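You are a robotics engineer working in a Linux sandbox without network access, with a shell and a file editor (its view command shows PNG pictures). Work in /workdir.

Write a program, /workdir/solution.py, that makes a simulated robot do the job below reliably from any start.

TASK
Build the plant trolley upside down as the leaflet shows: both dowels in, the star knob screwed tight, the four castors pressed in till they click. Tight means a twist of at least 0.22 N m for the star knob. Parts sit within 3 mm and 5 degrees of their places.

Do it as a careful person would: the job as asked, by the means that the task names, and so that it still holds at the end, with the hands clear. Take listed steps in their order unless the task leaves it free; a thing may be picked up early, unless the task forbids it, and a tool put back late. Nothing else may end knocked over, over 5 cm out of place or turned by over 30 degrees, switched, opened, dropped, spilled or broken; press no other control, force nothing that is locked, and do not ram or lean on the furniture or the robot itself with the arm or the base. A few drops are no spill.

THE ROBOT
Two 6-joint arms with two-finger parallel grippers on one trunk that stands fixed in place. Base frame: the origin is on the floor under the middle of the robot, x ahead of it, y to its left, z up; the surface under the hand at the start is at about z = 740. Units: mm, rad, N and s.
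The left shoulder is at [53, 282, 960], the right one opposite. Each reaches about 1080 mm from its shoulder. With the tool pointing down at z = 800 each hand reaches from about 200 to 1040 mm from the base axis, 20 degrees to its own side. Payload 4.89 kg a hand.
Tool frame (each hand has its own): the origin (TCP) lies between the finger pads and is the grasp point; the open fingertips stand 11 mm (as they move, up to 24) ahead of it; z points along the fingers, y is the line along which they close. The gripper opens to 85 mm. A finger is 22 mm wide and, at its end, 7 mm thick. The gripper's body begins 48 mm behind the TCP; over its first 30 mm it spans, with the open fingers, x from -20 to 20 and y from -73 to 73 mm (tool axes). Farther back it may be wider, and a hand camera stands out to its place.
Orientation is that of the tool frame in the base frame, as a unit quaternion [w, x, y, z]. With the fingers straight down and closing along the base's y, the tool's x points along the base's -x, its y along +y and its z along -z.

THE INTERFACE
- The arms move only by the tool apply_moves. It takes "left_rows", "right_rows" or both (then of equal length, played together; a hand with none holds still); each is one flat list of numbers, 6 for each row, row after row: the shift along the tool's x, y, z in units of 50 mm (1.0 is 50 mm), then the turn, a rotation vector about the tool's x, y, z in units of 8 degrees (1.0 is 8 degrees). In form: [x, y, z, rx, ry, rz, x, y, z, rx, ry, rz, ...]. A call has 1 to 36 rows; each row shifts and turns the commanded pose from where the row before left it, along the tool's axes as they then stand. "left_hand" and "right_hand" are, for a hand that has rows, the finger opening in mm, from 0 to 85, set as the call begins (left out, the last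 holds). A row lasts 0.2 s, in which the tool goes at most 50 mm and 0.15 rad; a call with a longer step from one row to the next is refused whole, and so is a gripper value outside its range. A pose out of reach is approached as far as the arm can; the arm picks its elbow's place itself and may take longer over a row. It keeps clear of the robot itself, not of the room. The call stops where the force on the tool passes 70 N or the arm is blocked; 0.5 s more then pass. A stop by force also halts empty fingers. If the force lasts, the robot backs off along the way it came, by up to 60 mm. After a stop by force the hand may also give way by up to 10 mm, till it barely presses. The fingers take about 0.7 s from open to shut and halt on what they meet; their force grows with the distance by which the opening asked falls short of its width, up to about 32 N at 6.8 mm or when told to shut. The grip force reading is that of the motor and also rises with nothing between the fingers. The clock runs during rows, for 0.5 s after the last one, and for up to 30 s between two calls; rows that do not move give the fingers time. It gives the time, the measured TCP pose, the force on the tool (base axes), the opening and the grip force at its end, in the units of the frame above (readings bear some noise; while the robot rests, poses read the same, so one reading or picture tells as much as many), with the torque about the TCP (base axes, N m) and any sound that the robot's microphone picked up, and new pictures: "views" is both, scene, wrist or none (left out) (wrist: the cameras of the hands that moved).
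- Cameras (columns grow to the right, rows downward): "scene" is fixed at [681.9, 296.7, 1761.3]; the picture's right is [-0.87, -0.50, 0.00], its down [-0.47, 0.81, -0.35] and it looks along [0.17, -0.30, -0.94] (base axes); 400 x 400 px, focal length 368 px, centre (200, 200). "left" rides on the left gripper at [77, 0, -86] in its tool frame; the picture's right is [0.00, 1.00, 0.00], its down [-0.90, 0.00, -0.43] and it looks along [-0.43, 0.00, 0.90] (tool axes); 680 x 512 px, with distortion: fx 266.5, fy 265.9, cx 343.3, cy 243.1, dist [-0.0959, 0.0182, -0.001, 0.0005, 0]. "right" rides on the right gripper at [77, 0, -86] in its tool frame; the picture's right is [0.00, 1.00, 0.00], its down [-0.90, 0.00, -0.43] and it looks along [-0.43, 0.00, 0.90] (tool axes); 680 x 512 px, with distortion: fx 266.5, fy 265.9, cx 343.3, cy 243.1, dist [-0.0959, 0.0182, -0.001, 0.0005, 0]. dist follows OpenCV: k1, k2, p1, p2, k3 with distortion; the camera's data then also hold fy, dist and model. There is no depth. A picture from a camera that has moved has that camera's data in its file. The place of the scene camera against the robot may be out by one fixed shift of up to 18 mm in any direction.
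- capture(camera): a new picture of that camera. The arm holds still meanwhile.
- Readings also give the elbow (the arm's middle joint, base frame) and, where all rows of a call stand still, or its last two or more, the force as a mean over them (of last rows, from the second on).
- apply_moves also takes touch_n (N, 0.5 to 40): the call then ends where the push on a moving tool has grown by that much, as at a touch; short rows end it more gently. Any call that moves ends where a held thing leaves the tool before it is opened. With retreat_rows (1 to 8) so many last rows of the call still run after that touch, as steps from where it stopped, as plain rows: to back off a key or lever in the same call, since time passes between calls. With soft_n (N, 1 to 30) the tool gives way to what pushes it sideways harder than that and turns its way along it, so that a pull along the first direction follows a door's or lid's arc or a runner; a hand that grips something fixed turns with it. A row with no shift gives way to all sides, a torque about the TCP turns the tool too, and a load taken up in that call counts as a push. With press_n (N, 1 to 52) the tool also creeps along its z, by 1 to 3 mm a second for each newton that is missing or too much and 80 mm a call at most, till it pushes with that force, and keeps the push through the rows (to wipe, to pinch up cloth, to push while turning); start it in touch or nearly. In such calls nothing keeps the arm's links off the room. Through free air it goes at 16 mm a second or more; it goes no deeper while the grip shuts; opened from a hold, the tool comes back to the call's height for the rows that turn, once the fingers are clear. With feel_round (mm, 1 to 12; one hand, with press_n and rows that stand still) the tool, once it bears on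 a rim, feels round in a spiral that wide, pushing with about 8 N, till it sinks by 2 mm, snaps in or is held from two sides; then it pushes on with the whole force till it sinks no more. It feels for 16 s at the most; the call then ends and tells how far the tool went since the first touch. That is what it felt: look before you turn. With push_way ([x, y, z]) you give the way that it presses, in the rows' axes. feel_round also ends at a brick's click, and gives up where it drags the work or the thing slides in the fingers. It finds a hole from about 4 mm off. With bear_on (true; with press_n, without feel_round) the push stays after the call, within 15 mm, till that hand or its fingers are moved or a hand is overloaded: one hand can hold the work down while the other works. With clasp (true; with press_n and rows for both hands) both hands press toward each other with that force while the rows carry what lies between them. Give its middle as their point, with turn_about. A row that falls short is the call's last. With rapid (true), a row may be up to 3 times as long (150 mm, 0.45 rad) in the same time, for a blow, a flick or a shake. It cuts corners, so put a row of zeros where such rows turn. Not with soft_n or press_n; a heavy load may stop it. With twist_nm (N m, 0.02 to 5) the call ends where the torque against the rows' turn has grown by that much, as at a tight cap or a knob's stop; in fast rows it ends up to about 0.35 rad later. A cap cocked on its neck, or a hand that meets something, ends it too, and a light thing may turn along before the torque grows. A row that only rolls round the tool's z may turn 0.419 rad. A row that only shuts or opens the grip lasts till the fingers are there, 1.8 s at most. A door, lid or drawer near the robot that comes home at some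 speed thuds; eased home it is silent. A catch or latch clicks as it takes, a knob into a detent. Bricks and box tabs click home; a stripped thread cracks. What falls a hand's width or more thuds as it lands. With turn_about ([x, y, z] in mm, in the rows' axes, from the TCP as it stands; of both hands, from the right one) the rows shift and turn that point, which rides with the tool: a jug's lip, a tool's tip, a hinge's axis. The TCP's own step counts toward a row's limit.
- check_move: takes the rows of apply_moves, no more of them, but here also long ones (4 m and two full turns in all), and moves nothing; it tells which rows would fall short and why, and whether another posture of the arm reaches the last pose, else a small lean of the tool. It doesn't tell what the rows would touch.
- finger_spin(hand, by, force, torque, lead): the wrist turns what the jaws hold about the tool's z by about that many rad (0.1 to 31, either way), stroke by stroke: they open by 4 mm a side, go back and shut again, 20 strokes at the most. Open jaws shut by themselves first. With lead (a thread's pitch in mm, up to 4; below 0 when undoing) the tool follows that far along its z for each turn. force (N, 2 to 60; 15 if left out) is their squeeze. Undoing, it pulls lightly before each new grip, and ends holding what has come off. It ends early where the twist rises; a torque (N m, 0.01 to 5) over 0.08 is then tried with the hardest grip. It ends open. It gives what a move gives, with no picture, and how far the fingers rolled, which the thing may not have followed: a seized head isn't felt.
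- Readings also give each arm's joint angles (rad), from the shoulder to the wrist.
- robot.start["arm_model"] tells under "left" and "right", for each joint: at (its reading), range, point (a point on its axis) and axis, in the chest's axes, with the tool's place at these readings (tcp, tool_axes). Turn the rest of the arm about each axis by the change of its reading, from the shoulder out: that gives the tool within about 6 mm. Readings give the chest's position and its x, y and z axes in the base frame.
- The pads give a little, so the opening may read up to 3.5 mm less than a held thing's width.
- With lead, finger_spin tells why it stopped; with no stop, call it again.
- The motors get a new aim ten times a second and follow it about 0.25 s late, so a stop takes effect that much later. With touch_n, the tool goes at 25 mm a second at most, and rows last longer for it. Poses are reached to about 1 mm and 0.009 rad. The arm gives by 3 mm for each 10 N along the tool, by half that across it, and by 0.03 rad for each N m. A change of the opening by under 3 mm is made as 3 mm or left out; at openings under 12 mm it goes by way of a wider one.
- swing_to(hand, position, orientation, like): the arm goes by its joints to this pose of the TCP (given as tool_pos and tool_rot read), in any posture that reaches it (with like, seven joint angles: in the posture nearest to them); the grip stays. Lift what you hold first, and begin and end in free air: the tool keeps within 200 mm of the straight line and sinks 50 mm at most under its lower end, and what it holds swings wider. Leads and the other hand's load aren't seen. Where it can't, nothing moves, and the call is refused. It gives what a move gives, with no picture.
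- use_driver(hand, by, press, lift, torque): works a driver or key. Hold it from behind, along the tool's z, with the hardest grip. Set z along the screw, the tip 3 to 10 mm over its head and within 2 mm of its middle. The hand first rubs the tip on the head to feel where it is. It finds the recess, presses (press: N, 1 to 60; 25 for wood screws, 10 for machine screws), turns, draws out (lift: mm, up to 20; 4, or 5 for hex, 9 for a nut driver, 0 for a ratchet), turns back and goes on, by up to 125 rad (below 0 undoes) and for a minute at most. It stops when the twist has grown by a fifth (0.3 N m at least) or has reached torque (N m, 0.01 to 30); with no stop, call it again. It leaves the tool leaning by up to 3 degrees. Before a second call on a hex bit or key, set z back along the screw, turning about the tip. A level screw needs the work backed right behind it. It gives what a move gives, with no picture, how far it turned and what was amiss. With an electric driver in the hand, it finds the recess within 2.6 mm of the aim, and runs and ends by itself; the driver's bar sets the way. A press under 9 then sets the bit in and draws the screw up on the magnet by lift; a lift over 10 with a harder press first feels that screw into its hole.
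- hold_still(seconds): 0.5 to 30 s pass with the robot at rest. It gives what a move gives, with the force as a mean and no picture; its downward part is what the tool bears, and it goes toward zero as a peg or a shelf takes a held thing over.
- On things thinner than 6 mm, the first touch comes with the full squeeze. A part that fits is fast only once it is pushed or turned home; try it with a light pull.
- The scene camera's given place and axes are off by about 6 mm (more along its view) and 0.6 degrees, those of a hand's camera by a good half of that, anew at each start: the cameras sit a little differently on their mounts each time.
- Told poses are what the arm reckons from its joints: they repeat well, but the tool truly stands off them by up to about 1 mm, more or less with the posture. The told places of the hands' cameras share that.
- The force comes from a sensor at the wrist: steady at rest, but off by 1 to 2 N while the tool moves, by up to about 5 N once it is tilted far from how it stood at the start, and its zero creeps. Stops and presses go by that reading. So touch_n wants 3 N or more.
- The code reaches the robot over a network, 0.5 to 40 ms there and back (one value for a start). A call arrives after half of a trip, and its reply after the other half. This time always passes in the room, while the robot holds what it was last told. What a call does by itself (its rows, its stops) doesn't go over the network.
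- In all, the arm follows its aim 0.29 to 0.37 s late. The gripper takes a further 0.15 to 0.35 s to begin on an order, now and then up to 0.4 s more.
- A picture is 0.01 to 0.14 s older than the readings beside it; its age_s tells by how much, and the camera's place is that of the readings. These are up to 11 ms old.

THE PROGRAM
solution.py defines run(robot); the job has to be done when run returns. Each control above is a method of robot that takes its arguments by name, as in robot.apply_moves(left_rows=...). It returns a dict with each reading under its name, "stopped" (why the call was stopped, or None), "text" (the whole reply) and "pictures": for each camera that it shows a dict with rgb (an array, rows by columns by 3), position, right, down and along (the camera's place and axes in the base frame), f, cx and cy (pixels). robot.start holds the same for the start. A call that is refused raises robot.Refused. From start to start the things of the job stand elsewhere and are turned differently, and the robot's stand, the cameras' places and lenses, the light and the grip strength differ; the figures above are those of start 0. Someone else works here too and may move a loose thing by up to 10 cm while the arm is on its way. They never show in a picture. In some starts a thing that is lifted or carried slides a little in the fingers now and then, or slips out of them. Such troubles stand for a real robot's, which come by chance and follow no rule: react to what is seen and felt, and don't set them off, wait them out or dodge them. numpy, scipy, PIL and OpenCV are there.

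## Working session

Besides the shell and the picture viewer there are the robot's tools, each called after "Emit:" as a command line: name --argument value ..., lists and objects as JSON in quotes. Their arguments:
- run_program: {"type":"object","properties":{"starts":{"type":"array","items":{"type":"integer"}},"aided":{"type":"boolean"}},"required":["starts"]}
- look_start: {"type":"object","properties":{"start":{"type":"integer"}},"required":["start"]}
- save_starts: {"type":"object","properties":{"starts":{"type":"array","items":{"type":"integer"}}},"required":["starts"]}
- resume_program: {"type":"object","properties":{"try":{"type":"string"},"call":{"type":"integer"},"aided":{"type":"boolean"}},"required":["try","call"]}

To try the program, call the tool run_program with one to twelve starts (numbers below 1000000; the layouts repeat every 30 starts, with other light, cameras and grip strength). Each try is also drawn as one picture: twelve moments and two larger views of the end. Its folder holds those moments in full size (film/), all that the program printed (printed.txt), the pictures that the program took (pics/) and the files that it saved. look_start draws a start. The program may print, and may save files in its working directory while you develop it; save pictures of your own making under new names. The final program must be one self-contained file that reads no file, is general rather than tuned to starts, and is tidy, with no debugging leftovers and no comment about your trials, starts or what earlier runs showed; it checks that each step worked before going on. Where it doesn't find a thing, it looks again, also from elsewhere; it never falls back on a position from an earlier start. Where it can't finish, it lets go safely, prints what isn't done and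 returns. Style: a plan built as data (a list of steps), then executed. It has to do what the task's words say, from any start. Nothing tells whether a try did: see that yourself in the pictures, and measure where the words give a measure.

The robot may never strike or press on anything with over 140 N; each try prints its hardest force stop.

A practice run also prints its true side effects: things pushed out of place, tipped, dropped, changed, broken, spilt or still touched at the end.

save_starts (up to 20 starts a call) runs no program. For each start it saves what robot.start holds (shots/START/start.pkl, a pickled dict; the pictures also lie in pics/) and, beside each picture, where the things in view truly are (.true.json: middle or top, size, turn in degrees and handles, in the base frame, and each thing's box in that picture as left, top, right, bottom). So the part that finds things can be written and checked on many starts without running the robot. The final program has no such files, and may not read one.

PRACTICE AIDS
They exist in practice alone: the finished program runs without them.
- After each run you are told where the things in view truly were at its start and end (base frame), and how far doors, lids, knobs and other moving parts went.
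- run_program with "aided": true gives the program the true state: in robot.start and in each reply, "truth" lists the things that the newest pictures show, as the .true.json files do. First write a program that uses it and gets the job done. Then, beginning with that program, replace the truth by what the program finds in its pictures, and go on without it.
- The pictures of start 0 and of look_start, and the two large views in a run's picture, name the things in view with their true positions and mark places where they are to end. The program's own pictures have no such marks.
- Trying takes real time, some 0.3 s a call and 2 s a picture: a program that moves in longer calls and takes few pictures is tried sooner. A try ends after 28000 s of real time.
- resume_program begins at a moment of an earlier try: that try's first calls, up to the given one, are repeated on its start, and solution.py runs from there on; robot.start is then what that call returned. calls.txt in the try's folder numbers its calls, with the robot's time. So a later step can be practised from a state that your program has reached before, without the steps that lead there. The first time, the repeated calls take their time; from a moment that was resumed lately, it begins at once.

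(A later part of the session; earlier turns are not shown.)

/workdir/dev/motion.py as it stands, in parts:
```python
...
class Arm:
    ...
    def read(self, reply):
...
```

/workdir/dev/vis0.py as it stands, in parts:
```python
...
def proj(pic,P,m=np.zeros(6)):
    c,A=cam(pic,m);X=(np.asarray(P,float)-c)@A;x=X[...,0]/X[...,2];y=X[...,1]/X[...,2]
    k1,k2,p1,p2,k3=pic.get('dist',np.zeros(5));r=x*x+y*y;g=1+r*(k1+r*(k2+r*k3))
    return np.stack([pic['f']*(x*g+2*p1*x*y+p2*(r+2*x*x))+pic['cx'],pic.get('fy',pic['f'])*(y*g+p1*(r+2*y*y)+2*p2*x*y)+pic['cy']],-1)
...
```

View /tmp/m.png

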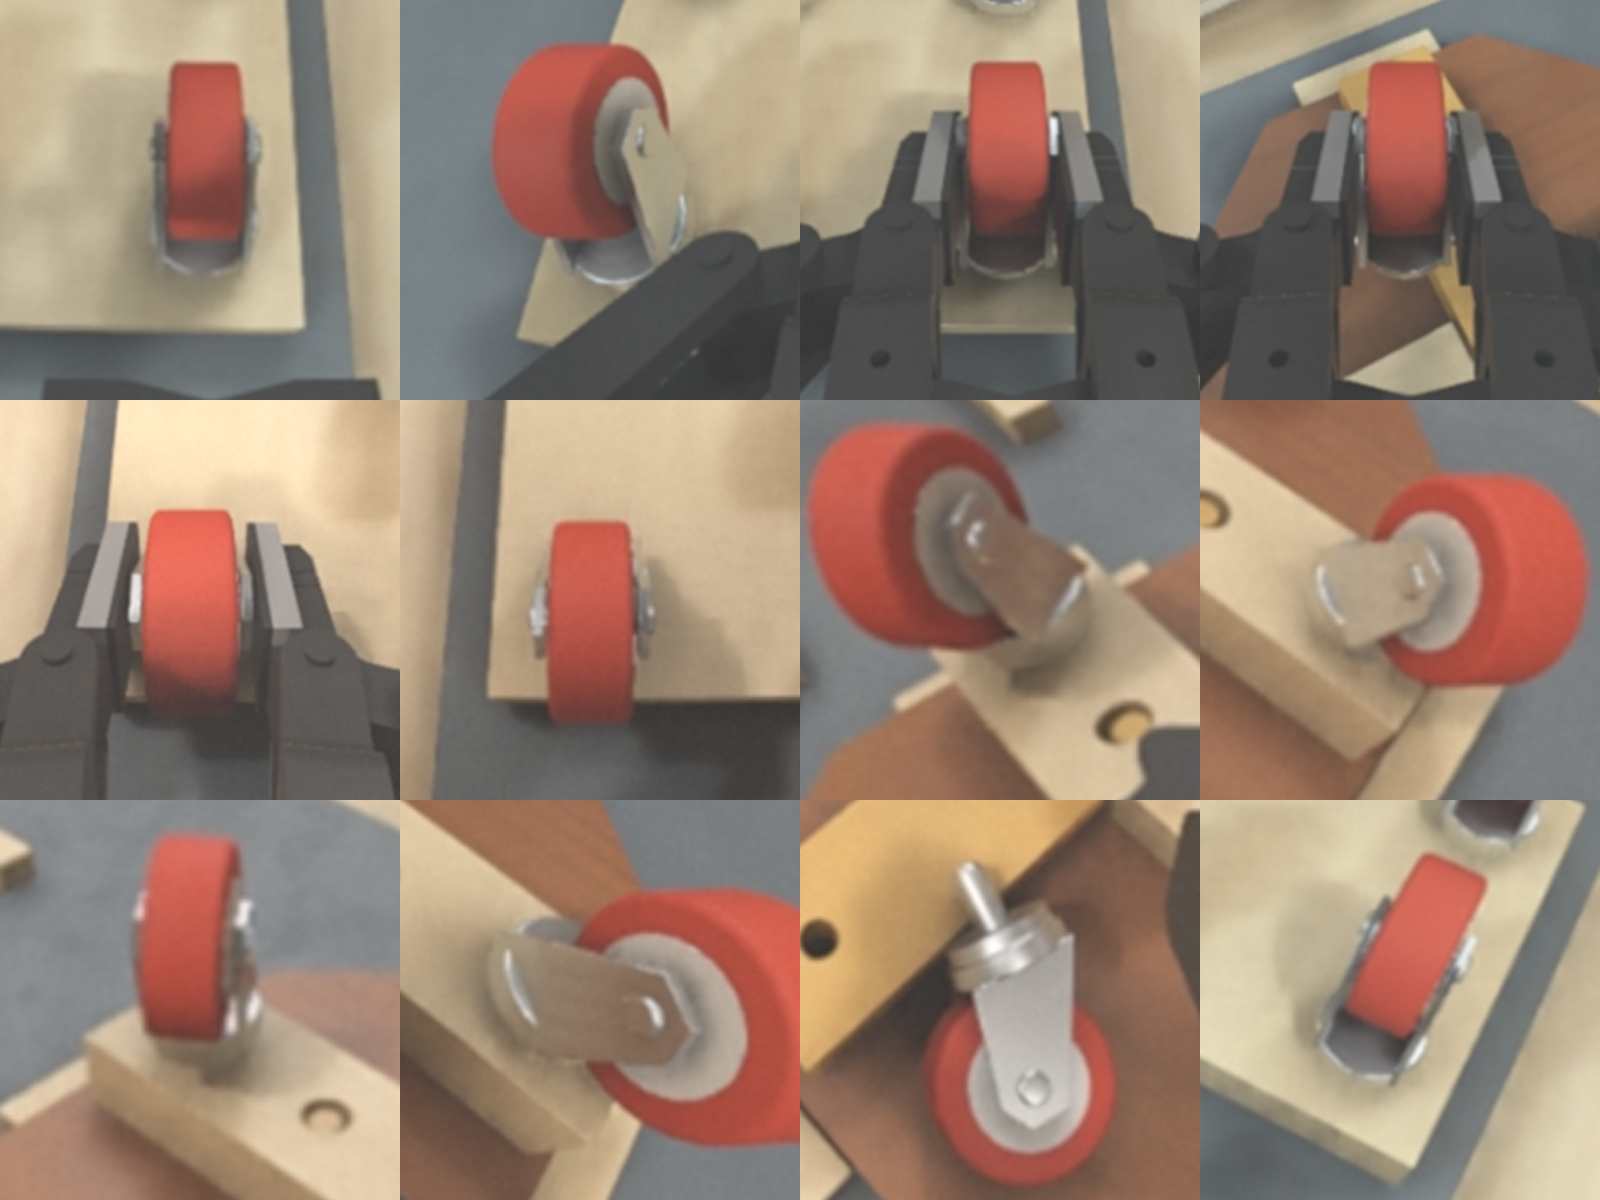

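```bash
cd /workdir; cat > dev/col.py <<'E'
import sys,pickle,numpy as np,cv2
sys.path.insert(0,'/workdir/dev')
from vis0 import proj
np.set_printoptions(precision=2,suppress=True,linewidth=200)
P={'mat':[(1080,200,755),(960,200,755),(1050,-150,755),(1100,300,755),(980,-130,755),(820,180,755)],'deck':[(1020,80,770),(920,0,770),(920,90,770),(1020,-10,770)],'low':[(855,302,783),(975,302,783),(1015,302,783)],'up':[(875,388,783),(1000,388,783)],'dowel':[(840,230,781),(900,230,781)],'wheel':[(845,-228,822),(925,-228,822),(845,-313,822),(925,-313,822)],'knob':[(850,-130,778)],'table':[(750,100,740),(750,-100,740),(750,300,740)]}
def samp(pic,ps):
    uv=proj(pic,np.array(ps,float));ok=(uv[:,0]>3)&(uv[:,0]<pic['rgb'].shape[1]-4)&(uv[:,1]>3)&(uv[:,1]<(270 if pic['rgb'].shape[1]>400 else 396))
    if not ok.any():return np.full(3,np.nan)
    g=cv2.GaussianBlur(pic['rgb'].astype(np.float32),(0,0),.8)
    return np.median([g[int(round(v)),int(round(u))] for u,v in uv[ok]],0)
def f(c): l=np.log(c);return np.array([l[0]-l[1],l[2]-l[1],l.mean()])
rows={k:[] for k in P}
for s in range(1,10):
    L=pickle.load(open(f'runs/{"017" if s==1 else "018"}_start{s}/log.pkl','rb'))
    for e in L:
        if 'survey'==e['name'] or e['name'] in('survey right',):
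            c={k:samp(e['pic'],v) for k,v in P.items()}
            if e['hand']=='right':
                for k in('low','up','dowel','knob','deck'):c[k]=c[k]*np.nan
            if e is L[0] or e['hand']=='right' and e['p'][1]<-200:print(s,e['hand'],*[f"{k}{c[k].round(0)}" for k in c if not np.isnan(c[k][0])])
            for k in P: rows[k].append(f(c[k])-(f(c['mat']) if k!='mat' else 0))
for k in P:
    a=np.array(rows[k]);a=a[~np.isnan(a[:,0])];print(k,len(a),np.percentile(a,[5,50,95],axis=0).T.ravel())
E
python3 dev/col.py
```

```text
1 left mat[122. 136. 149.] deck[146. 113.  95.] low[237. 235. 213.] wheel[191. 100.  89.] knob[101. 104. 109.] table[213. 209. 185.]
1 right mat[132. 141. 160.] wheel[213. 100.  91.] table[227. 210. 194.]
2 left mat[120. 131. 135.] deck[149. 111.  87.] low[244. 236. 208.] wheel[184. 129. 110.] knob[101. 103. 102.] table[231. 221. 188.]
2 right mat[146. 150. 152.] wheel[236. 106.  87.] table[251. 227. 190.]
3 left mat[127. 127. 130.] deck[159. 111.  84.] low[242. 219. 190.] wheel[157. 124. 111.] knob[96. 90. 89.] table[227. 202. 170.]
3 right mat[119. 134. 142.] wheel[187.  92.  78.] table[208. 203. 176.]
4 left mat[114. 125. 131.] deck[138. 104.  85.] low[227. 219. 189.] wheel[186.  92.  81.] knob[89. 92. 93.] table[203. 194. 166.]
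4 right mat[128. 135. 136.] wheel[207.  97.  80.] table[227. 209. 172.]
5 left mat[127. 131. 126.] deck[159. 114.  85.] low[242. 223. 177.] wheel[224. 105.  85.] knob[111. 107. 100.] table[243. 219. 175.]
5 right mat[116. 119. 114.] wheel[188.  82.  66.] table[204. 180. 141.]
6 left mat[123. 123. 123.] deck[155. 109.  83.] low[247. 223. 180.] wheel[141. 123. 109.] knob[104.  99.  95.] table[238. 214. 174.]
7 left mat[123. 133. 138.] deck[158. 118.  91.] low[242. 232. 204.] wheel[185.  99.  85.] knob[106. 107. 107.] table[242. 230. 197.]
7 right mat[138. 151. 159.] wheel[210. 104.  90.] table[247. 234. 203.]
8 left mat[ 99. 105. 109.] deck[116.  86.  66.] low[188. 177. 149.] wheel[169.  81.  69.] knob[80. 80. 81.] table[185. 173. 147.]
9 left mat[115. 126. 131.] deck[140. 104.  80.] low[213. 204. 177.] wheel[200. 100.  85.] knob[105. 107. 105.] table[212. 202. 174.]
mat 54 [-0.12 -0.08 -0.01 -0.04  0.04  0.1   4.71  4.85  5.03]
deck 36 [ 0.36  0.38  0.39 -0.32 -0.29 -0.26 -0.15 -0.09 -0.01]
low 27 [ 0.1   0.13  0.15 -0.21 -0.2  -0.17  0.38  0.46  0.55]
up 9 [ 0.21  0.23  0.24 -0.35 -0.33 -0.32  0.15  0.22  0.27]
dowel 18 [ 0.18  0.23  0.26 -0.47 -0.44 -0.29  0.07  0.27  0.36]
wheel 15 [ 0.21  0.79  0.84 -0.21 -0.19 -0.13 -0.17 -0.12  0.03]
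knob 18 [ 0.05  0.07  0.09 -0.06 -0.04 -0.03 -0.31 -0.2  -0.1 ]
table 54 [ 0.12  0.14  0.16 -0.22 -0.2  -0.18  0.36  0.43  0.51]
```

```bash
cd /workdir; cat > /tmp/a.py <<'E'
import pickle,numpy as np,cv2
ims=[]
for s in range(30):
    st=pickle.load(open(f'shots/{s}/start.pkl','rb'))
    ims.append(cv2.resize(st['pictures']['left' if s%2 else 'right']['rgb'][:,:,::-1],(272,205),interpolation=cv2.INTER_AREA))
cv2.imwrite('/tmp/m.png',np.vstack([np.hstack(ims[i:i+6]) for i in range(0,30,6)]))
E
rm -f /tmp/m.png; python3 /tmp/a.py
```

```text
(no output)
```

View /tmp/m.png

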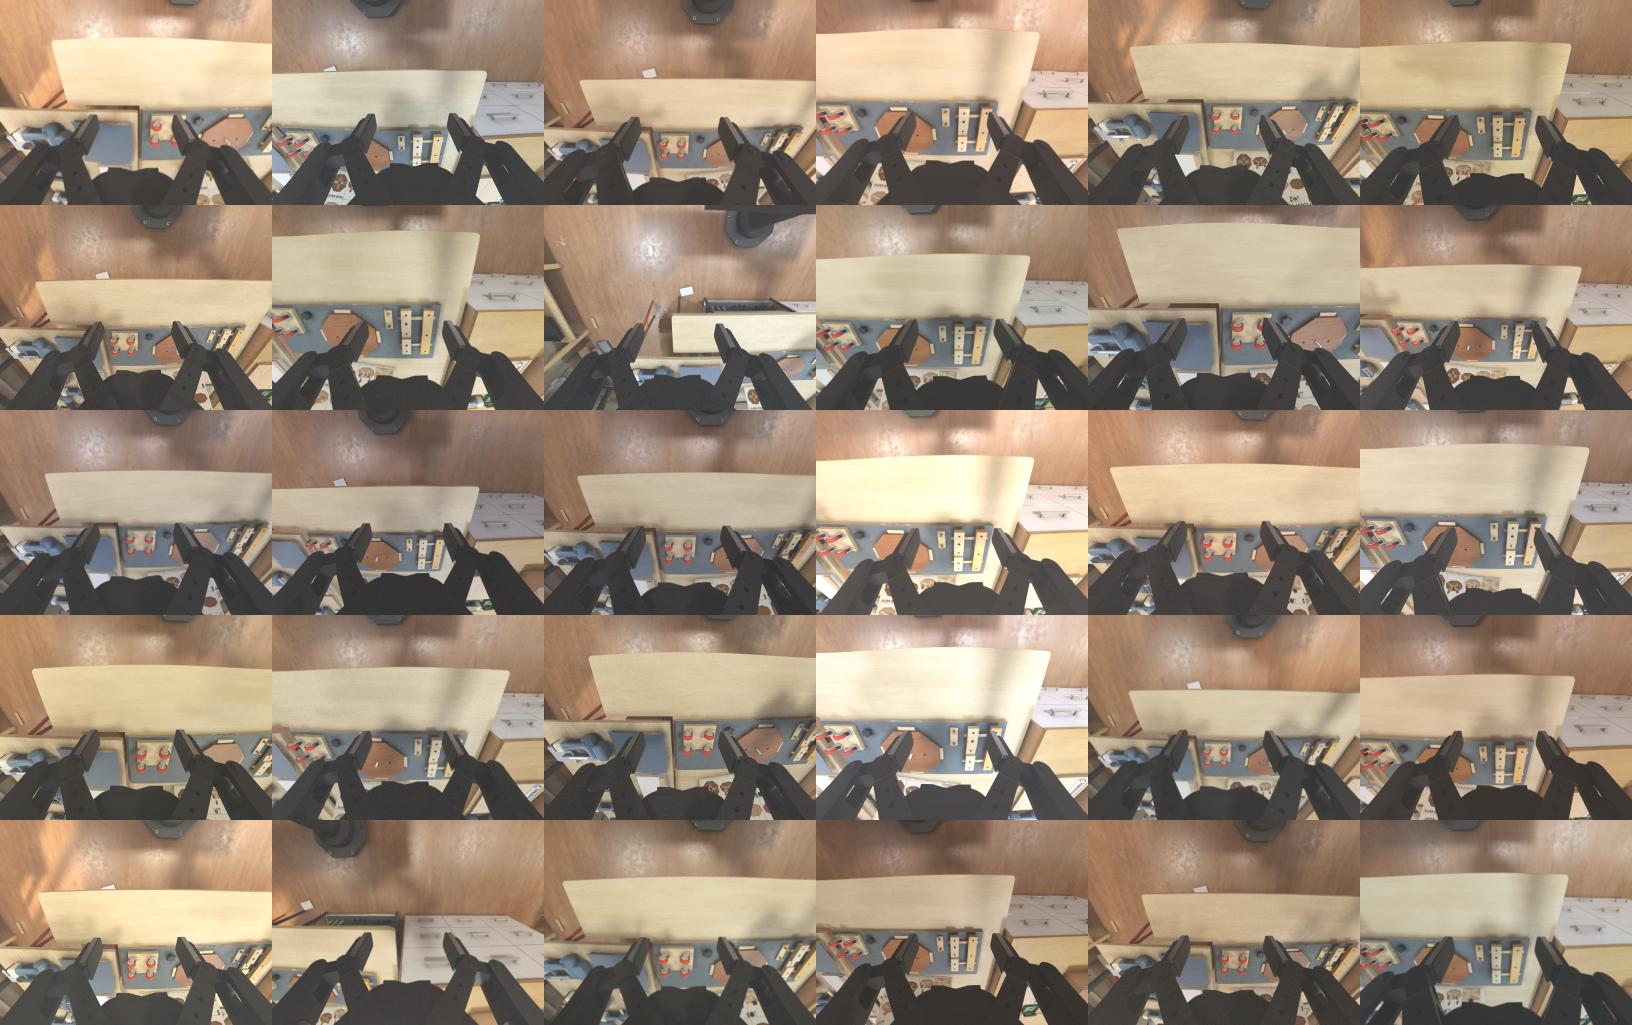

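```bash
cd /workdir; python3 - <<'E'
import pickle,numpy as np
np.set_printoptions(precision=3,suppress=True,linewidth=200)
st=pickle.load(open('shots/0/start.pkl','rb'))
m=st['arm_model']['left']
for k,v in m.items(): print(k,np.array(v))
p=st['pictures']['left'];print({k:v for k,v in p.items() if k!='rgb'})
import cv2,scipy;print(cv2.__version__,scipy.__version__,np.__version__)
E
cat > /tmp/a.py <<'E'
import pickle,numpy as np,cv2
L=pickle.load(open('runs/018_start3/log.pkl','rb'))
ims=[]
for i in (4,19,38,7):
    im=L[i]['pic']['rgb'][230:,:400,::-1].astype(float);im=np.clip((im-40)*2,0,255).astype(np.uint8)
    im=cv2.resize(im,None,fx=2,fy=2,interpolation=cv2.INTER_CUBIC);ims.append(im)
cv2.imwrite('/tmp/m.png',np.vstack([np.hstack(ims[:2]),np.hstack(ims[2:])]))
E
rm -f /tmp/m.png; python3 /tmp/a.py
```

```text
at [0.05  0.332 0.    1.547 1.88  1.571 0.05 ]
range [[-2.967  2.967]
 [-1.658  1.955]
 [ 0.     0.   ]
 [ 0.035  2.862]
 [-1.152  4.765]
 [-2.967  2.967]
 [-3.054  3.054]]
point [[ 60.  420.    0. ]
 [ 53.2 282.2   0. ]
 [ 53.2 282.2   0. ]
 [198.2 406.1 401.7]
 [571.2 387.6 282.5]
 [564.9 260.8 282.5]
 [664.8 255.8 182.5]]
axis [[ 0.     0.    -1.   ]
 [ 0.05   0.999  0.   ]
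 [ 0.     0.     0.   ]
 [ 0.05   0.999  0.   ]
 [-0.05  -0.999  0.   ]
 [ 0.999 -0.05  -0.   ]
 [ 0.     0.     1.   ]]
slides [False False False False False False False]
tcp [664.7 255.7  40.4]
tool_axes [[-1.  0.  0.]
 [ 0.  1. -0.]
 [-0. -0. -1.]]
{'position': array([ 587.4,  255.6, 1085.4]), 'right': array([-0.001,  1.   ,  0.001]), 'down': array([0.903, 0.   , 0.43 ]), 'along': array([ 0.43 ,  0.001, -0.903]), 'f': 266.5, 'cx': 343.3, 'cy': 243.1, 'fy': 265.9, 'dist': array([-0.096,  0.018, -0.001,  0.001,  0.   ]), 'model': 'radial', 'age_s': 0.052}
4.12.0 1.16.1 2.3.5
```

View /tmp/m.png

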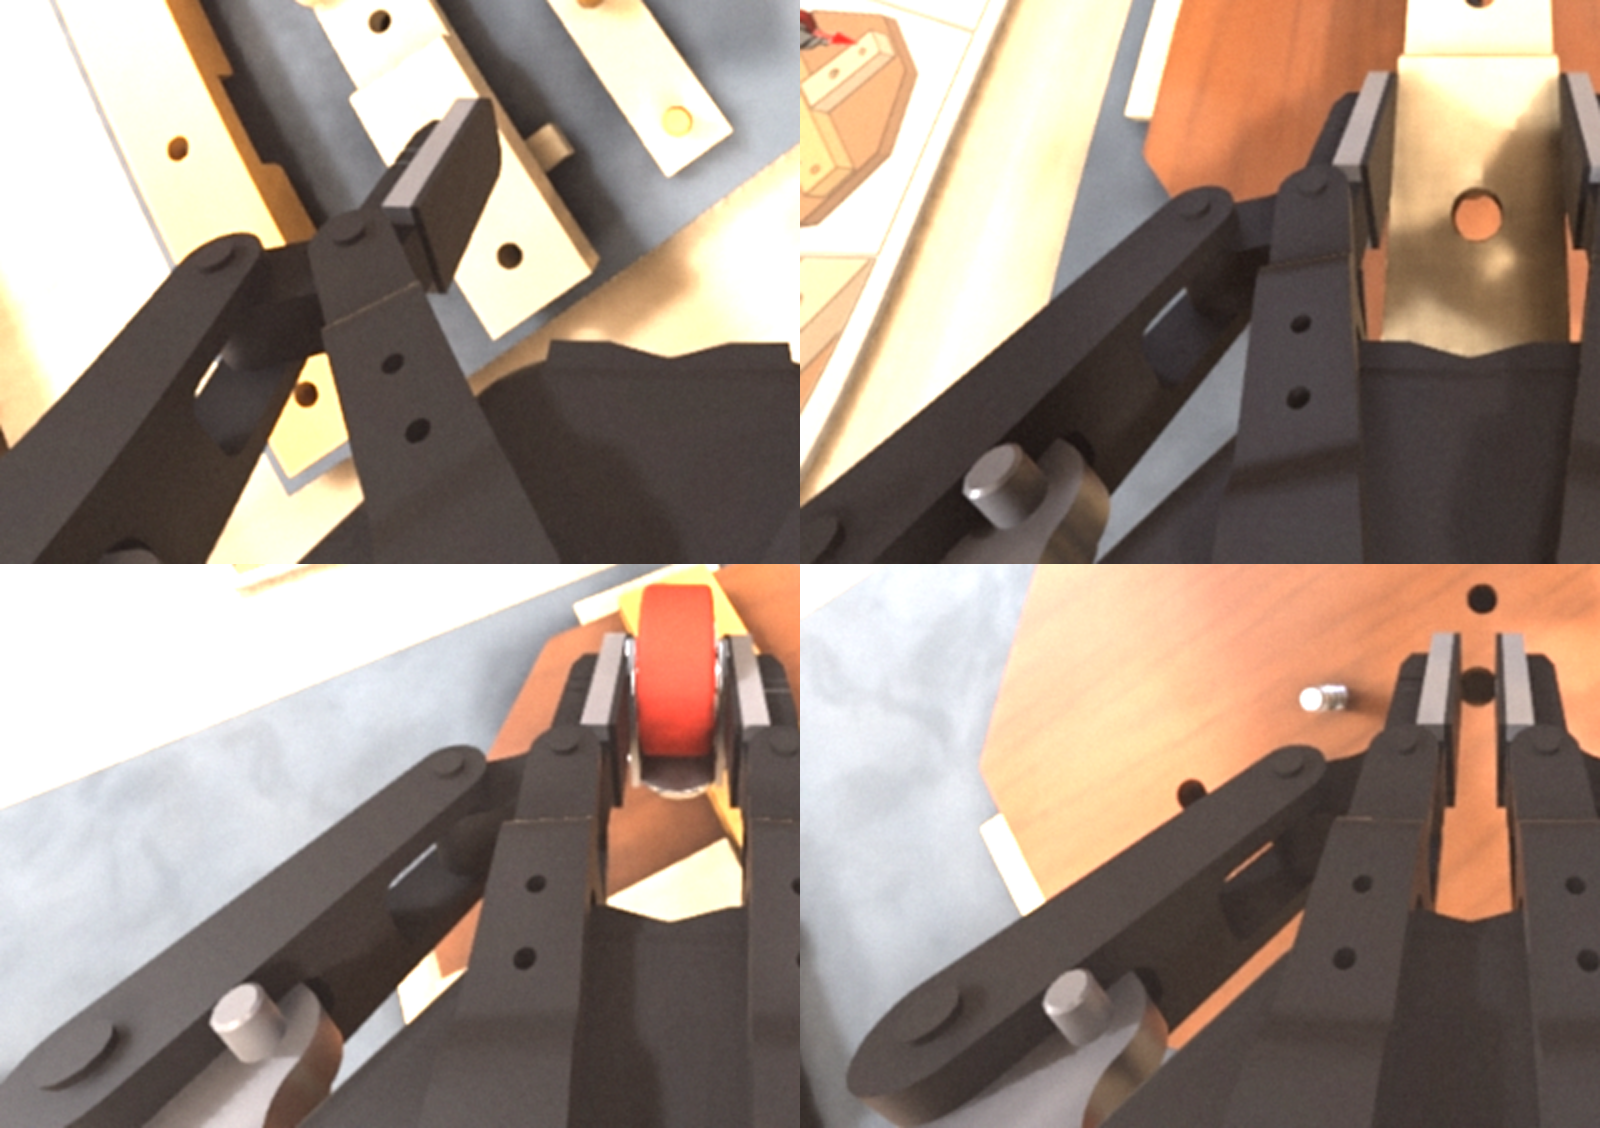

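```bash
cd /workdir; mkdir -p src; cat > src/a_geometry.py <<'E'
"""Builds the plant trolley upside down: dowels, crossed battens, star knob, castors.

Each part is found by fitting its shape to the hand cameras' pictures. The plan at the end of
the file says where each part goes and how it is made fast there. Units: mm, N, degrees.
"""
from dataclasses import dataclass
from functools import lru_cache
from itertools import product

import cv2
import numpy as np
from scipy.spatial import ConvexHull
from scipy.spatial.transform import Rotation

TABLE = 740.0
ALONG, ACROSS, UP = np.eye(3)


class Trouble(Exception):
    """A step did not work out; the message says what was seen or felt."""


# ------------------------------------------------------------------ geometry

def norm(vectors):
    return np.linalg.norm(vectors, axis=-1)


def unit(vectors):
    return vectors / (norm(vectors)[..., None] + 1e-12)


def wrap(angle, period=360.0):
    return (angle + period / 2) % period - period / 2


def shift(*offset):
    """Poses are 4 x 4 matrices; this one only moves."""
    pose = np.eye(4)
    pose[:3, 3] = np.ravel(offset)
    return pose


def turn(vector):
    """The pose that turns by this rotation vector, given in degrees."""
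    pose = np.eye(4)
    pose[:3, :3] = cv2.Rodrigues(np.radians(np.asarray(vector, float)))[0]
    return pose


def turn_about(point, vector):
    return shift(point) @ turn(vector) @ shift(-point)


def turn_of(pose):
    return Rotation.from_matrix(pose[:3, :3]).as_rotvec(degrees=True)


def place(pose):
    return pose[..., :3, 3]


def carry(pose, points):
    return points @ np.swapaxes(pose[..., :3, :3], -1, -2) + place(pose)[..., None, :]


def inverse(pose):
    return np.linalg.inv(pose)


def bearing(vectors):
    return np.degrees(np.arctan2(vectors[..., 1], vectors[..., 0]))


def tilt_of(pose):
    return np.degrees(np.arccos(np.clip(pose[2, 2], -1, 1)))


def attitude(azimuth, lean):
    """Tool pointing down and leaning toward the azimuth, jaws level, camera in front."""
    return turn(azimuth * UP) @ turn(-lean * ACROSS) @ turn(180 * ALONG)
E
cat > src/b_shapes.py <<'E'


# -------------------------------------------------------------------- shapes

class Solid:
    """A convex piece: its corners, its faces and, along its edges, (point, tangent, two normals)."""

    def __init__(self, corners):
        hull = ConvexHull(corners)
        self.corners = hull.points[hull.vertices]
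        self.faces = np.unique(hull.equations.round(5), axis=0)
        edges = []
        for face, (triangle, neighbours) in enumerate(zip(hull.simplices, hull.neighbors)):
            for k, other in enumerate(neighbours):
                normals = hull.equations[[face, other], :3]
                if other > face and normals[0] @ normals[1] < 0.9999:
                    a, b = hull.points[np.delete(triangle, k)]
                    count = int(np.ceil(norm(b - a) ** 0.75 / 1.6))
                    edges += [[a + (b - a) * (i + 0.5) / count, unit(b - a), *normals] for i in range(count)]
        self.edges = np.array(edges)

    def distance(self, points):
        """About how far the points lie outside; below zero inside."""
        return (points @ self.faces[:, :3].T + self.faces[:, 3]).max(-1)

    def hides(self, points, eye, margin):
        """Which of the points have this piece, grown by the margin, between them and the eye."""
        height = points @ self.faces[:, :3].T + self.faces[:, 3] - margin
        rise = (eye - points) @ self.faces[:, :3].T + 1e-9
        crossing = -height / rise
        return np.where(rise < 0, crossing, 0).max(1, initial=0) < np.where(rise > 0, crossing, 1).min(1, initial=1)


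def box(xs, ys, zs):
    return np.array(list(product(xs, ys, zs)), float)


def ring(radius, z=0.0, count=24, first=0.0):
    """Points round the z axis; the radius may differ from point to point."""
    angles = np.radians(first + np.arange(count) * 360 / count)
    return np.c_[radius * np.cos(angles), radius * np.sin(angles), np.full(count, z)]


def drum(radius, low, high, count=24, first=0.0):
    return np.vstack([ring(radius, low, count, first), ring(radius, high, count, first)])


def rim(diameter, pose):
    """Edge points round the mouth of a hole whose axis is the pose's z."""
    out = ring(1.0) @ pose[:3, :3].T
    normal = np.tile(pose[:3, 2], (len(out), 1))
    return np.stack([place(pose) + out * diameter / 2, np.cross(normal, out), normal, -out], 1)


class Shape:
    """A thing's form in its own axes: convex pieces and the rims of its holes."""

    def __init__(self, pieces, rims=()):
        self.solids = [Solid(corners) for corners in pieces]
        self.corners = np.vstack(pieces)
        edges = []
        for solid in self.solids:
            free = np.ones(len(solid.edges), bool)
            for other in self.solids:
                if other is not solid:
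                    free &= other.distance(solid.edges[:, 0]) > 0.05
            edges.append(solid.edges[free])
        self.edges = np.vstack(edges + list(rims))

    def distance(self, points):
        return np.min([solid.distance(points) for solid in self.solids], 0)


def fingertip(gap):
    """How far the fingers' ends stand ahead of the TCP at this opening."""
    return np.sqrt(57.15 ** 2 - (gap / 2 - 6) ** 2) - 33


@lru_cache
def gripper(gap):
    """The gripper in the tool's axes; its first two pieces are the pads."""
    y, z = gap / 2, fingertip(gap)
    knuckle = box((-14, 14), (y + 24, y + 33), (z - 54, z - 42))
    finger = [box((-11, 11), (y, y + 7.5), (z - 37.5, z)),
              np.vstack([box((-7.5, 7.5), (y + 7, y + 13), (z - 37, z - 10)), box((-7.5, 7.5), (y + 7, y + 22), (z - 48,))]),
              np.vstack([box((-19.5, 19.5), (y + 2, y + 15), (z - 48, z - 37)), box((-19.5, 19.5), (6, 20), (-88,))]),
              np.vstack([knuckle, box((-14, 14), (30, 72), (-95,)), box((-14, 14), (y + 5,), (z - 48,))])]
    palm = np.vstack([box((-15, 15), (-40, 40), (-70,)), box((-30, 30), (-40, 40), (-95,))])
    return Shape([piece * [1, side, 1] for piece in finger for side in (-1, 1)] + [palm])
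E
cat > src/d_vision.py <<'E'


# -------------------------------------------------------------------- vision

class View:
    """A picture from a hand's camera, with the pose and opening of that hand."""

    def __init__(self, picture, arm):
        self.arm, self.tool, self.gap = arm, arm.pose, round(arm.gap)
        self.told = shift(picture["position"])
        axes = np.transpose([picture["right"], picture["down"], picture["along"]])
        self.told[:3, :3] = Rotation.from_matrix(axes).as_matrix()
        self.focal = np.array([picture["f"], picture.get("fy", picture["f"])])
        self.centre = np.array([picture["cx"], picture["cy"]])
        self.distortion = picture.get("dist", np.zeros(5))
        self.image = cv2.GaussianBlur(picture["rgb"].astype(np.float32), (0, 0), 0.7)

    @property
    def camera(self):
        return self.told @ self.arm.mount

    def project(self, points):
        camera = self.camera
        local = (points - place(camera)) @ camera[:3, :3]
        flat = local[..., :2] / np.maximum(local[..., 2:], 1.0)
        k1, k2, p1, p2, k3 = self.distortion
        r2 = np.minimum((flat ** 2).sum(-1, keepdims=True), 4.0)
        bent = flat * (1 + r2 * (k1 + r2 * (k2 + r2 * k3)) + 2 * flat @ [[p2], [p1]]) + r2 * [p2, p1]
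        return bent * self.focal + self.centre

    def shows(self, pixels, border):
        return np.all((pixels > border) & (pixels < np.array(self.image.shape[1::-1]) - 1 - border), -1)

    def outline(self, thing, others):
        """The thing's edge points that this view should show, with their tangents."""
        eye = place(self.camera)
        points, tangents, first, second = np.swapaxes(thing.shape.edges @ thing.pose[:3, :3].T, 0, 1)
        points = points + place(thing.pose)
        facing = [((eye - points) * normals).sum(1) > 0 for normals in (first, second)]
        sharp = (first * second).sum(1) < 0.8
        keep = ((facing[0] != facing[1]) | (sharp & facing[0])) & self.shows(self.project(points), 6)
        points, tangents = points[keep], tangents[keep]
        covers = [(thing, -0.1)] + [(other, 1.0) for other in others if other is not thing]
        if thing.shape is not pads(self.gap):
            covers.append((Thing(gripper(self.gap), self.tool), 0.7))
        seen = np.ones(len(points), bool)
        for cover, margin in covers:
            local = carry(inverse(cover.pose), np.vstack([eye, points]))
            for solid in cover.shape.solids:
                seen &= ~solid.hides(local[1:], local[0], margin)
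        return points[seen], tangents[seen]

    def measure(self, points, tangents, window):
        """Across each edge point: pixels to the picture's edge, its strength, and pixels per mm of shift."""
        pixels = self.project(points)
        along = unit(self.project(points + 0.1 * tangents) - pixels)
        normals = along @ [[0, 1], [-1, 0]]
        steps = np.arange(-window - 1, window + 1.1, 0.5)
        grid = (pixels[:, None] + normals[:, None] * steps[:, None]).astype(np.float32)
        profile = cv2.remap(self.image, grid, None, cv2.INTER_CUBIC, borderMode=cv2.BORDER_REPLICATE)
        slope = norm(profile[:, 2:] - profile[:, :-2])
        left, middle, right = slope[:, :-2], slope[:, 1:-1], slope[:, 2:]
        merit = np.sqrt(middle) * np.exp(-(steps[2:-2] / window) ** 2) * ((middle >= left) & (middle > right))
        best = np.arange(len(points)), merit.argmax(1)
        fine = (left - right)[best] / np.minimum((left + right - 2 * middle)[best], -1e-3) / 4
        strength = np.clip((middle[best] - 2.5) / 10, 0, 1) * (merit[best] > 0)
        gain = [((self.project(points + 0.1 * axis) - pixels) * normals).sum(1) * 10 for axis in np.eye(3)]
        return steps[2:-2][best[1]] + np.clip(fine, -0.3, 0.3), strength, np.transpose(gain)


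@lru_cache
def pads(gap):
    return Shape([solid.corners for solid in gripper(gap).solids[:2]])


class Thing:
    def __init__(self, shape, pose):
        self.shape, self.pose = shape, pose
E
cat > dev/t.py <<'E'
import pickle,glob,time,sys,types
exec(''.join(open(f).read() for f in sorted(glob.glob('/workdir/src/[a-y]_*.py'))))
np.set_printoptions(precision=2,suppress=True,linewidth=200)
class FA:
    def __init__(s):s.mount=np.eye(4)
def view(e,arm):
    arm.pose=shift(e['p']);arm.pose[:3,:3]=e['R'];arm.gap=e['gap'];v=View(e['pic'],arm);v.rgb=e['pic']['rgb'];v.e=e;return v
def load(s):
    L=pickle.load(open(f'/workdir/runs/{"017" if s==1 else "018"}_start{s}/log.pkl','rb'));A={'left':FA(),'right':FA()}
    return [view(e,A[e['hand']]) for e in L]
def overlay(v,things,centre=None,mm=45,out=500,gain=1,others=()):
    if centre is None: s=out/680;M=np.array([[s,0,0],[0,s,0.]]);size=(out,int(512*s))
    else:
        u,w=v.project(np.array(centre,float));s=out/2/(mm*266/norm(centre-place(v.camera))*1.1);M=np.array([[s,0,out/2-u*s],[0,s,out/2-w*s]]);size=(out,out)
    im=cv2.warpAffine(v.rgb[:,:,::-1],M,size,flags=cv2.INTER_CUBIC)
    if gain!=1:im=np.clip((im-45.)*gain,0,255).astype(np.uint8)
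    for t in things:
        P,_=v.outline(t,others)
        for q in v.project(P)@M[:,:2].T+M[:,2]: cv2.circle(im,(int(q[0]*16),int(q[1]*16)),16 if s>1.5 else 8,(0,255,0),-1,cv2.LINE_AA,4)
    return im
def sheet(ims,nc,path='/tmp/m.png'):
    while len(ims)%nc:ims.append(ims[0]*0)
    cv2.imwrite(path,np.vstack([np.hstack(ims[i:i+nc]) for i in range(0,len(ims),nc)]))
E
cat > /tmp/a.py <<'E'
exec(open('/workdir/dev/t.py').read())
V=load(3);ims=[]
for i in (4,19,38,7):
    v=V[i];im=np.clip((v.rgb[:,:,::-1]-40.)*2,0,255).astype(np.uint8).copy()
    for s in gripper(v.gap).solids:
        cv2.polylines(im,[cv2.convexHull(v.project(carry(v.tool,s.edges[:,0])).astype(np.int32))],True,(0,255,0),1)
    ims.append(im[220:])
sheet(ims,2)
E
rm -f /tmp/m.png; python3 /tmp/a.py
```

```text
(no output)
```

View /tmp/m.png

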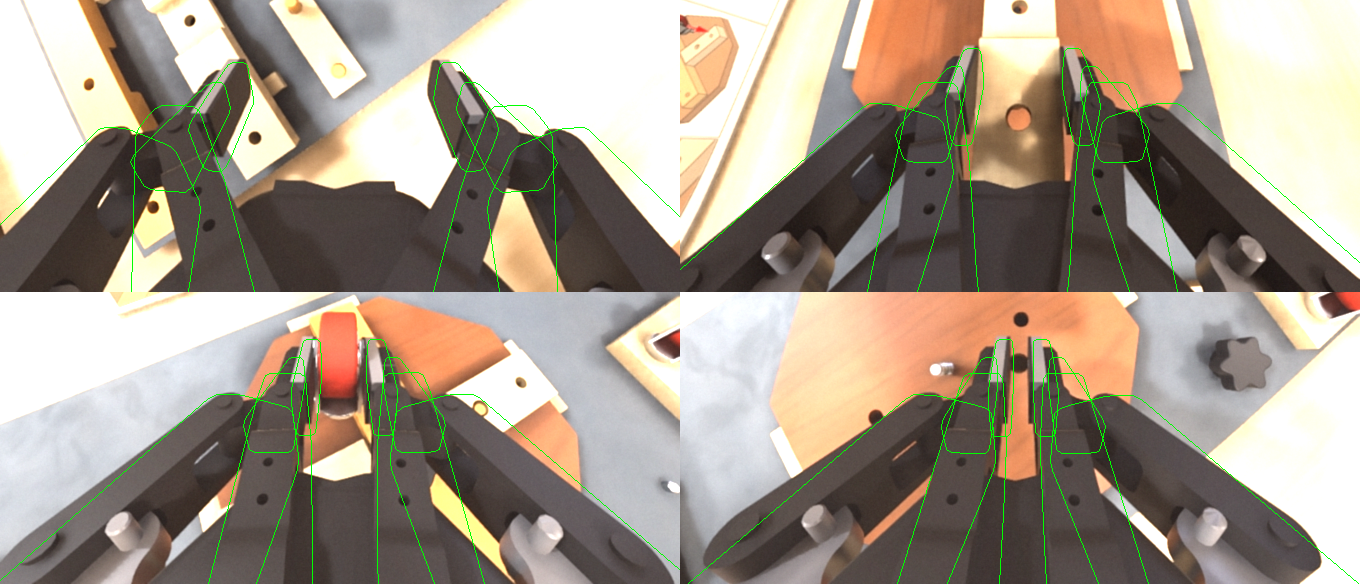

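```bash
cd /workdir; python3 - <<'E'
s=open('src/b_shapes.py').read()
a=s.index('@lru_cache\ndef gripper')
s=s[:a]+'''@lru_cache
def gripper(gap):
    """The gripper in the tool's axes; its first two pieces are the pads."""
    y, z = gap / 2, fingertip(gap)
    finger = [[box((-11, 11), (y, y + 7.5), (z - 37.5, z))],
              [box((-7.5, 7.5), (y + 7, y + 14), (z - 8,)), box((-7.5, 7.5), (y + 7, y + 19), (z - 44,))],
              [box((-19.5, 19.5), (y + 3, y + 16), (z - 48, z - 40)), box((-19.5, 19.5), (6, 20), (-88,))],
              [box((-14, 14), (y + 8, y + 36), (z - 54, z - 42)), box((-14, 14), (30, 73), (-95,))]]
    palm = np.vstack([box((-18, 18), (-24, 24), (-48,)), box((-37, 37), (-40, 40), (-100, -75))])
    return Shape([np.vstack(piece) * [1, side, 1] for piece in finger for side in (-1, 1)] + [palm])


@lru_cache
def pads(gap):
    return Shape([solid.corners for solid in gripper(gap).solids[:2]])


def batten(notch_side, holes):
    """A batten lying along x, its middle at the origin; holes: {x: diameter}."""
    sides = -20, 20
    pieces = [box((20.3, 120), sides, (-9, 9)), box((-120, -20.3), sides, (-9, 9)),
              box((-20.3, 20.3), sides, (0, -9 * notch_side))]
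    rims = [rim(size, turn(flip * ALONG) @ shift(x, 0, 0 if x == 0 and side == notch_side else 9))
            for x, size in holes.items() for side, flip in ((1, 0), (-1, 180))]
    return Shape(pieces, rims)


def star():
    outline = ring(18.0 + 2.5 * np.cos(np.radians(np.arange(72) * 30)), count=72)
    lobes = [np.vstack([np.roll(outline, 3 - 12 * k, 0)[:7], np.zeros(3)]) for k in range(6)]
    return [np.vstack([lobe + 9 * UP, lobe + 23 * UP]) for lobe in lobes] + [drum(15.5, 9, 23), drum(10, 0, 9)]


AXLE = shift(14, 0, 33) @ turn(90 * ALONG)
DECK = Shape([drum(125 / np.cos(np.pi / 8), -15, 0, 8, 22.5), drum(4, 0, 27)],
             [rim(10.6, shift(x, 0, 0)) for x in (-60, 60)])
DOWEL = Shape([drum(5, -13, 13)])
LOWER = batten(1, {-100: 8.8, -60: 11.2, 0: 9, 60: 11.2, 100: 8.8})
UPPER = batten(-1, {-100: 8.8, 0: 9, 100: 8.8})
KNOB = Shape(star())
CASTOR = Shape([carry(AXLE, drum(18, -8, 8, 32)), drum(13, 0, 8), drum(4, -15, 0)]
               + [np.vstack([box((-10, 11), ys, (8,)), box((9, 19), ys, (37,))]) for ys in ((9.5, 11.5), (-11.5, -9.5))],
               [rim(23, AXLE @ turn(flip * ALONG) @ shift(8 * UP)) for flip in (0, 180)])
'''
open('src/b_shapes.py','w').write(s)
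s=open('src/d_vision.py').read()
a=s.index('@lru_cache\ndef pads')
s=s[:a]+'''class Thing:
    def __init__(self, shape, pose):
        self.shape, self.pose = shape, pose
        self.support = 0.0


def fit(sightings, slack, others=(), windows=(5, 3, 2, 2), mount_slack=None):
    """Moves things till their edges lie on those in the pictures, and notes how many of them do.

    sightings: (thing, view) pairs. slack: for each thing that may move, how far it is likely to be
    off (mm along and degrees about its own axes). With mount_slack the camera's mount is fitted too.
    """
    arm = sightings[0][1].arm
    start = {thing: thing.pose for thing in slack}
    mount = arm.mount
    spread = np.r_[np.ravel(list(slack.values())), mount_slack or [1e-3] * 6]
    change = np.zeros(len(spread))
    for window in windows:
        rows, misses, hits = [np.diag(1 / spread)], [-change / spread], {}
        for thing, view in sightings:
            points, tangents = view.outline(thing, others)
            if len(points) == 0:
                continue
            miss, strength, gain = view.measure(points, tangents, window)
            row = np.zeros((len(points), len(spread)))
            row[:, -6:] = -leverage(view.camera, points, gain)
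            if thing in slack:
                first = 6 * list(slack).index(thing)
                row[:, first:first + 6] = leverage(thing.pose, points, gain)
            weight = np.sqrt(strength / (1 + (3 * miss / window) ** 2))
            rows.append(row * weight[:, None])
            misses.append(miss * weight)
            hits.setdefault(thing, []).append(strength * np.exp(-(miss / 1.3) ** 2))
        change += np.linalg.lstsq(np.vstack(rows), np.concatenate(misses), rcond=None)[0]
        moves = [shift(x[:3]) @ turn(x[3:]) for x in change.reshape(-1, 6)]
        for thing, move in zip(slack, moves):
            thing.pose = start[thing] @ move
        if mount_slack:
            arm.mount = mount @ moves[-1]
    for thing, _ in sightings:
        found = np.concatenate(hits.get(thing, [[]]))
        thing.support = found.sum() / (len(found) + 5)


def leverage(pose, points, gain):
    """Pixels per mm and per degree that the points move with the pose, in its own axes."""
    axes = pose[:3, :3]
    return np.c_[gain @ axes, np.radians(np.cross(points - place(pose), gain)) @ axes]
'''
open('src/d_vision.py','w').write(s)
E
cat >> dev/t.py <<'E'
def nominal():
    T=lambda sh,p,yaw:Thing(sh,shift(p)@turn(yaw*UP))
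    return dict(deck=T(DECK,(965,40,770),90),low=T(LOWER,(935,302,774),0),up=T(UPPER,(935,388,774),0),d0=T(DOWEL,(840,230,768),0),d1=T(DOWEL,(900,230,768),0),knob=T(KNOB,(850,-130,755),0),
      **{f'c{i}':T(CASTOR,(x,y,772),-90) for i,(x,y) in enumerate([(845,-215),(925,-215),(845,-300),(925,-300)])})
def six(M): return np.r_[place(M),turn_of(M)]
E
cat > /tmp/a.py <<'E'
exec(open('/workdir/dev/t.py').read())
for s in range(1,10):
    V=load(s);N=nominal();t0=time.time();arm=V[0].arm
    sl={N[k]:[5,5,5,.1,.1,3] for k in('deck','low','up')}
    S=[(t,v) for t in sl for v in V[:4]]
    fit(S,sl,N.values(),(8,6,4,3,2,2,2),[4,4,4,.5,.5,.5])
    print(s,'mount',six(arm.mount),*[f"{k} {six(N[k].pose)[[0,1,2,5]]} {N[k].support:.2f}" for k in('deck','low','up')],f'{time.time()-t0:.1f}')
    m=arm.mount;P=Thing(pads(85),V[0].tool);fit([(P,V[0])],{P:[5,5,5,.01,.01,.01]},(),(12,8,5,3,2,2));print('   pads',six(inverse(V[0].tool)@P.pose)[:3],round(P.support,2))
    if s==3: sheet([overlay(v,list(N.values())+([P] if v is V[0] else []),out=900,others=N.values()) for v in V[:4]],2)
E
rm -f /tmp/m.png; python3 /tmp/a.py
```

```text
1 mount [-2.95  2.25 -2.82  0.14  0.01  0.26] deck [966.11  40.68 768.4   90.  ] 0.90 low [935.8  303.   772.64   0.04] 0.90 up [935.64 389.07 772.78   0.04] 0.93 0.5
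   pads [-0.35 -0.46  1.18] 0.42
2 mount [-1.01  7.28 -1.7   0.07  0.07 -0.21] deck [964.86  40.84 765.51  90.08] 0.85 low [932.26 302.86 772.34   0.05] 0.58 up [930.45 391.   774.07  -0.28] 0.24 0.5
   pads [-0.63  0.39  2.72] 0.33
3 mount [ 2.41  3.82 -3.23  0.2  -0.01 -0.27] deck [964.92  40.47 768.2   90.01] 0.86 low [934.78 302.53 772.2    0.  ] 0.89 up [934.78 388.6  772.06   0.  ] 0.90 0.5
   pads [-0.2  -0.04  0.54] 0.34
4 mount [-3.75  0.72 -1.34  0.24 -0.12 -0.11] deck [966.15  40.12 770.69  89.98] 0.87 low [936.07 302.23 774.43  -0.  ] 0.89 up [936.13 388.3  774.12   0.01] 0.92 0.5
   pads [ 0.32 -0.75 -0.57] 0.38
5 mount [-0.13  0.18  2.86  0.01 -0.28 -0.19] deck [965.78  39.83 771.    89.96] 0.88 low [935.87 302.   774.53  -0.05] 0.89 up [935.92 388.16 774.23  -0.07] 0.93 0.6
   pads [ 0.69 -0.54 -0.71] 0.41
6 mount [ 2.81 -1.62 -2.12  0.01  0.09 -0.19] deck [965.64  40.45 767.79  90.08] 0.83 low [935.4  302.41 771.86   0.09] 0.85 up [935.34 388.46 771.78   0.1 ] 0.88 0.6
   pads [-0.02  0.07  1.74] 0.31
7 mount [ 4.87  0.18  4.64 -0.01  0.12  0.03] deck [964.72  39.77 765.48  90.11] 0.86 low [934.14 301.73 769.62   0.12] 0.88 up [933.93 387.82 769.49   0.09] 0.92 0.6
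   pads [-0.07  0.79  1.44] 0.3
8 mount [-0.47 -2.03  6.97  0.03 -0.44 -0.18] deck [964.85  39.64 767.22  89.97] 0.88 low [934.7  301.91 771.43  -0.  ] 0.88 up [934.72 388.06 771.38  -0.02] 0.93 0.6
   pads [-0.33  0.35  1.02] 0.32
9 mount [-2.82  1.47  4.64 -0.09  0.21  0.29] deck [965.05  39.34 768.41  89.99] 0.87 low [934.88 301.43 772.53   0.  ] 0.89 up [934.91 387.6  772.48   0.  ] 0.93 0.6
   pads [0.04 1.15 1.13] 0.37
```

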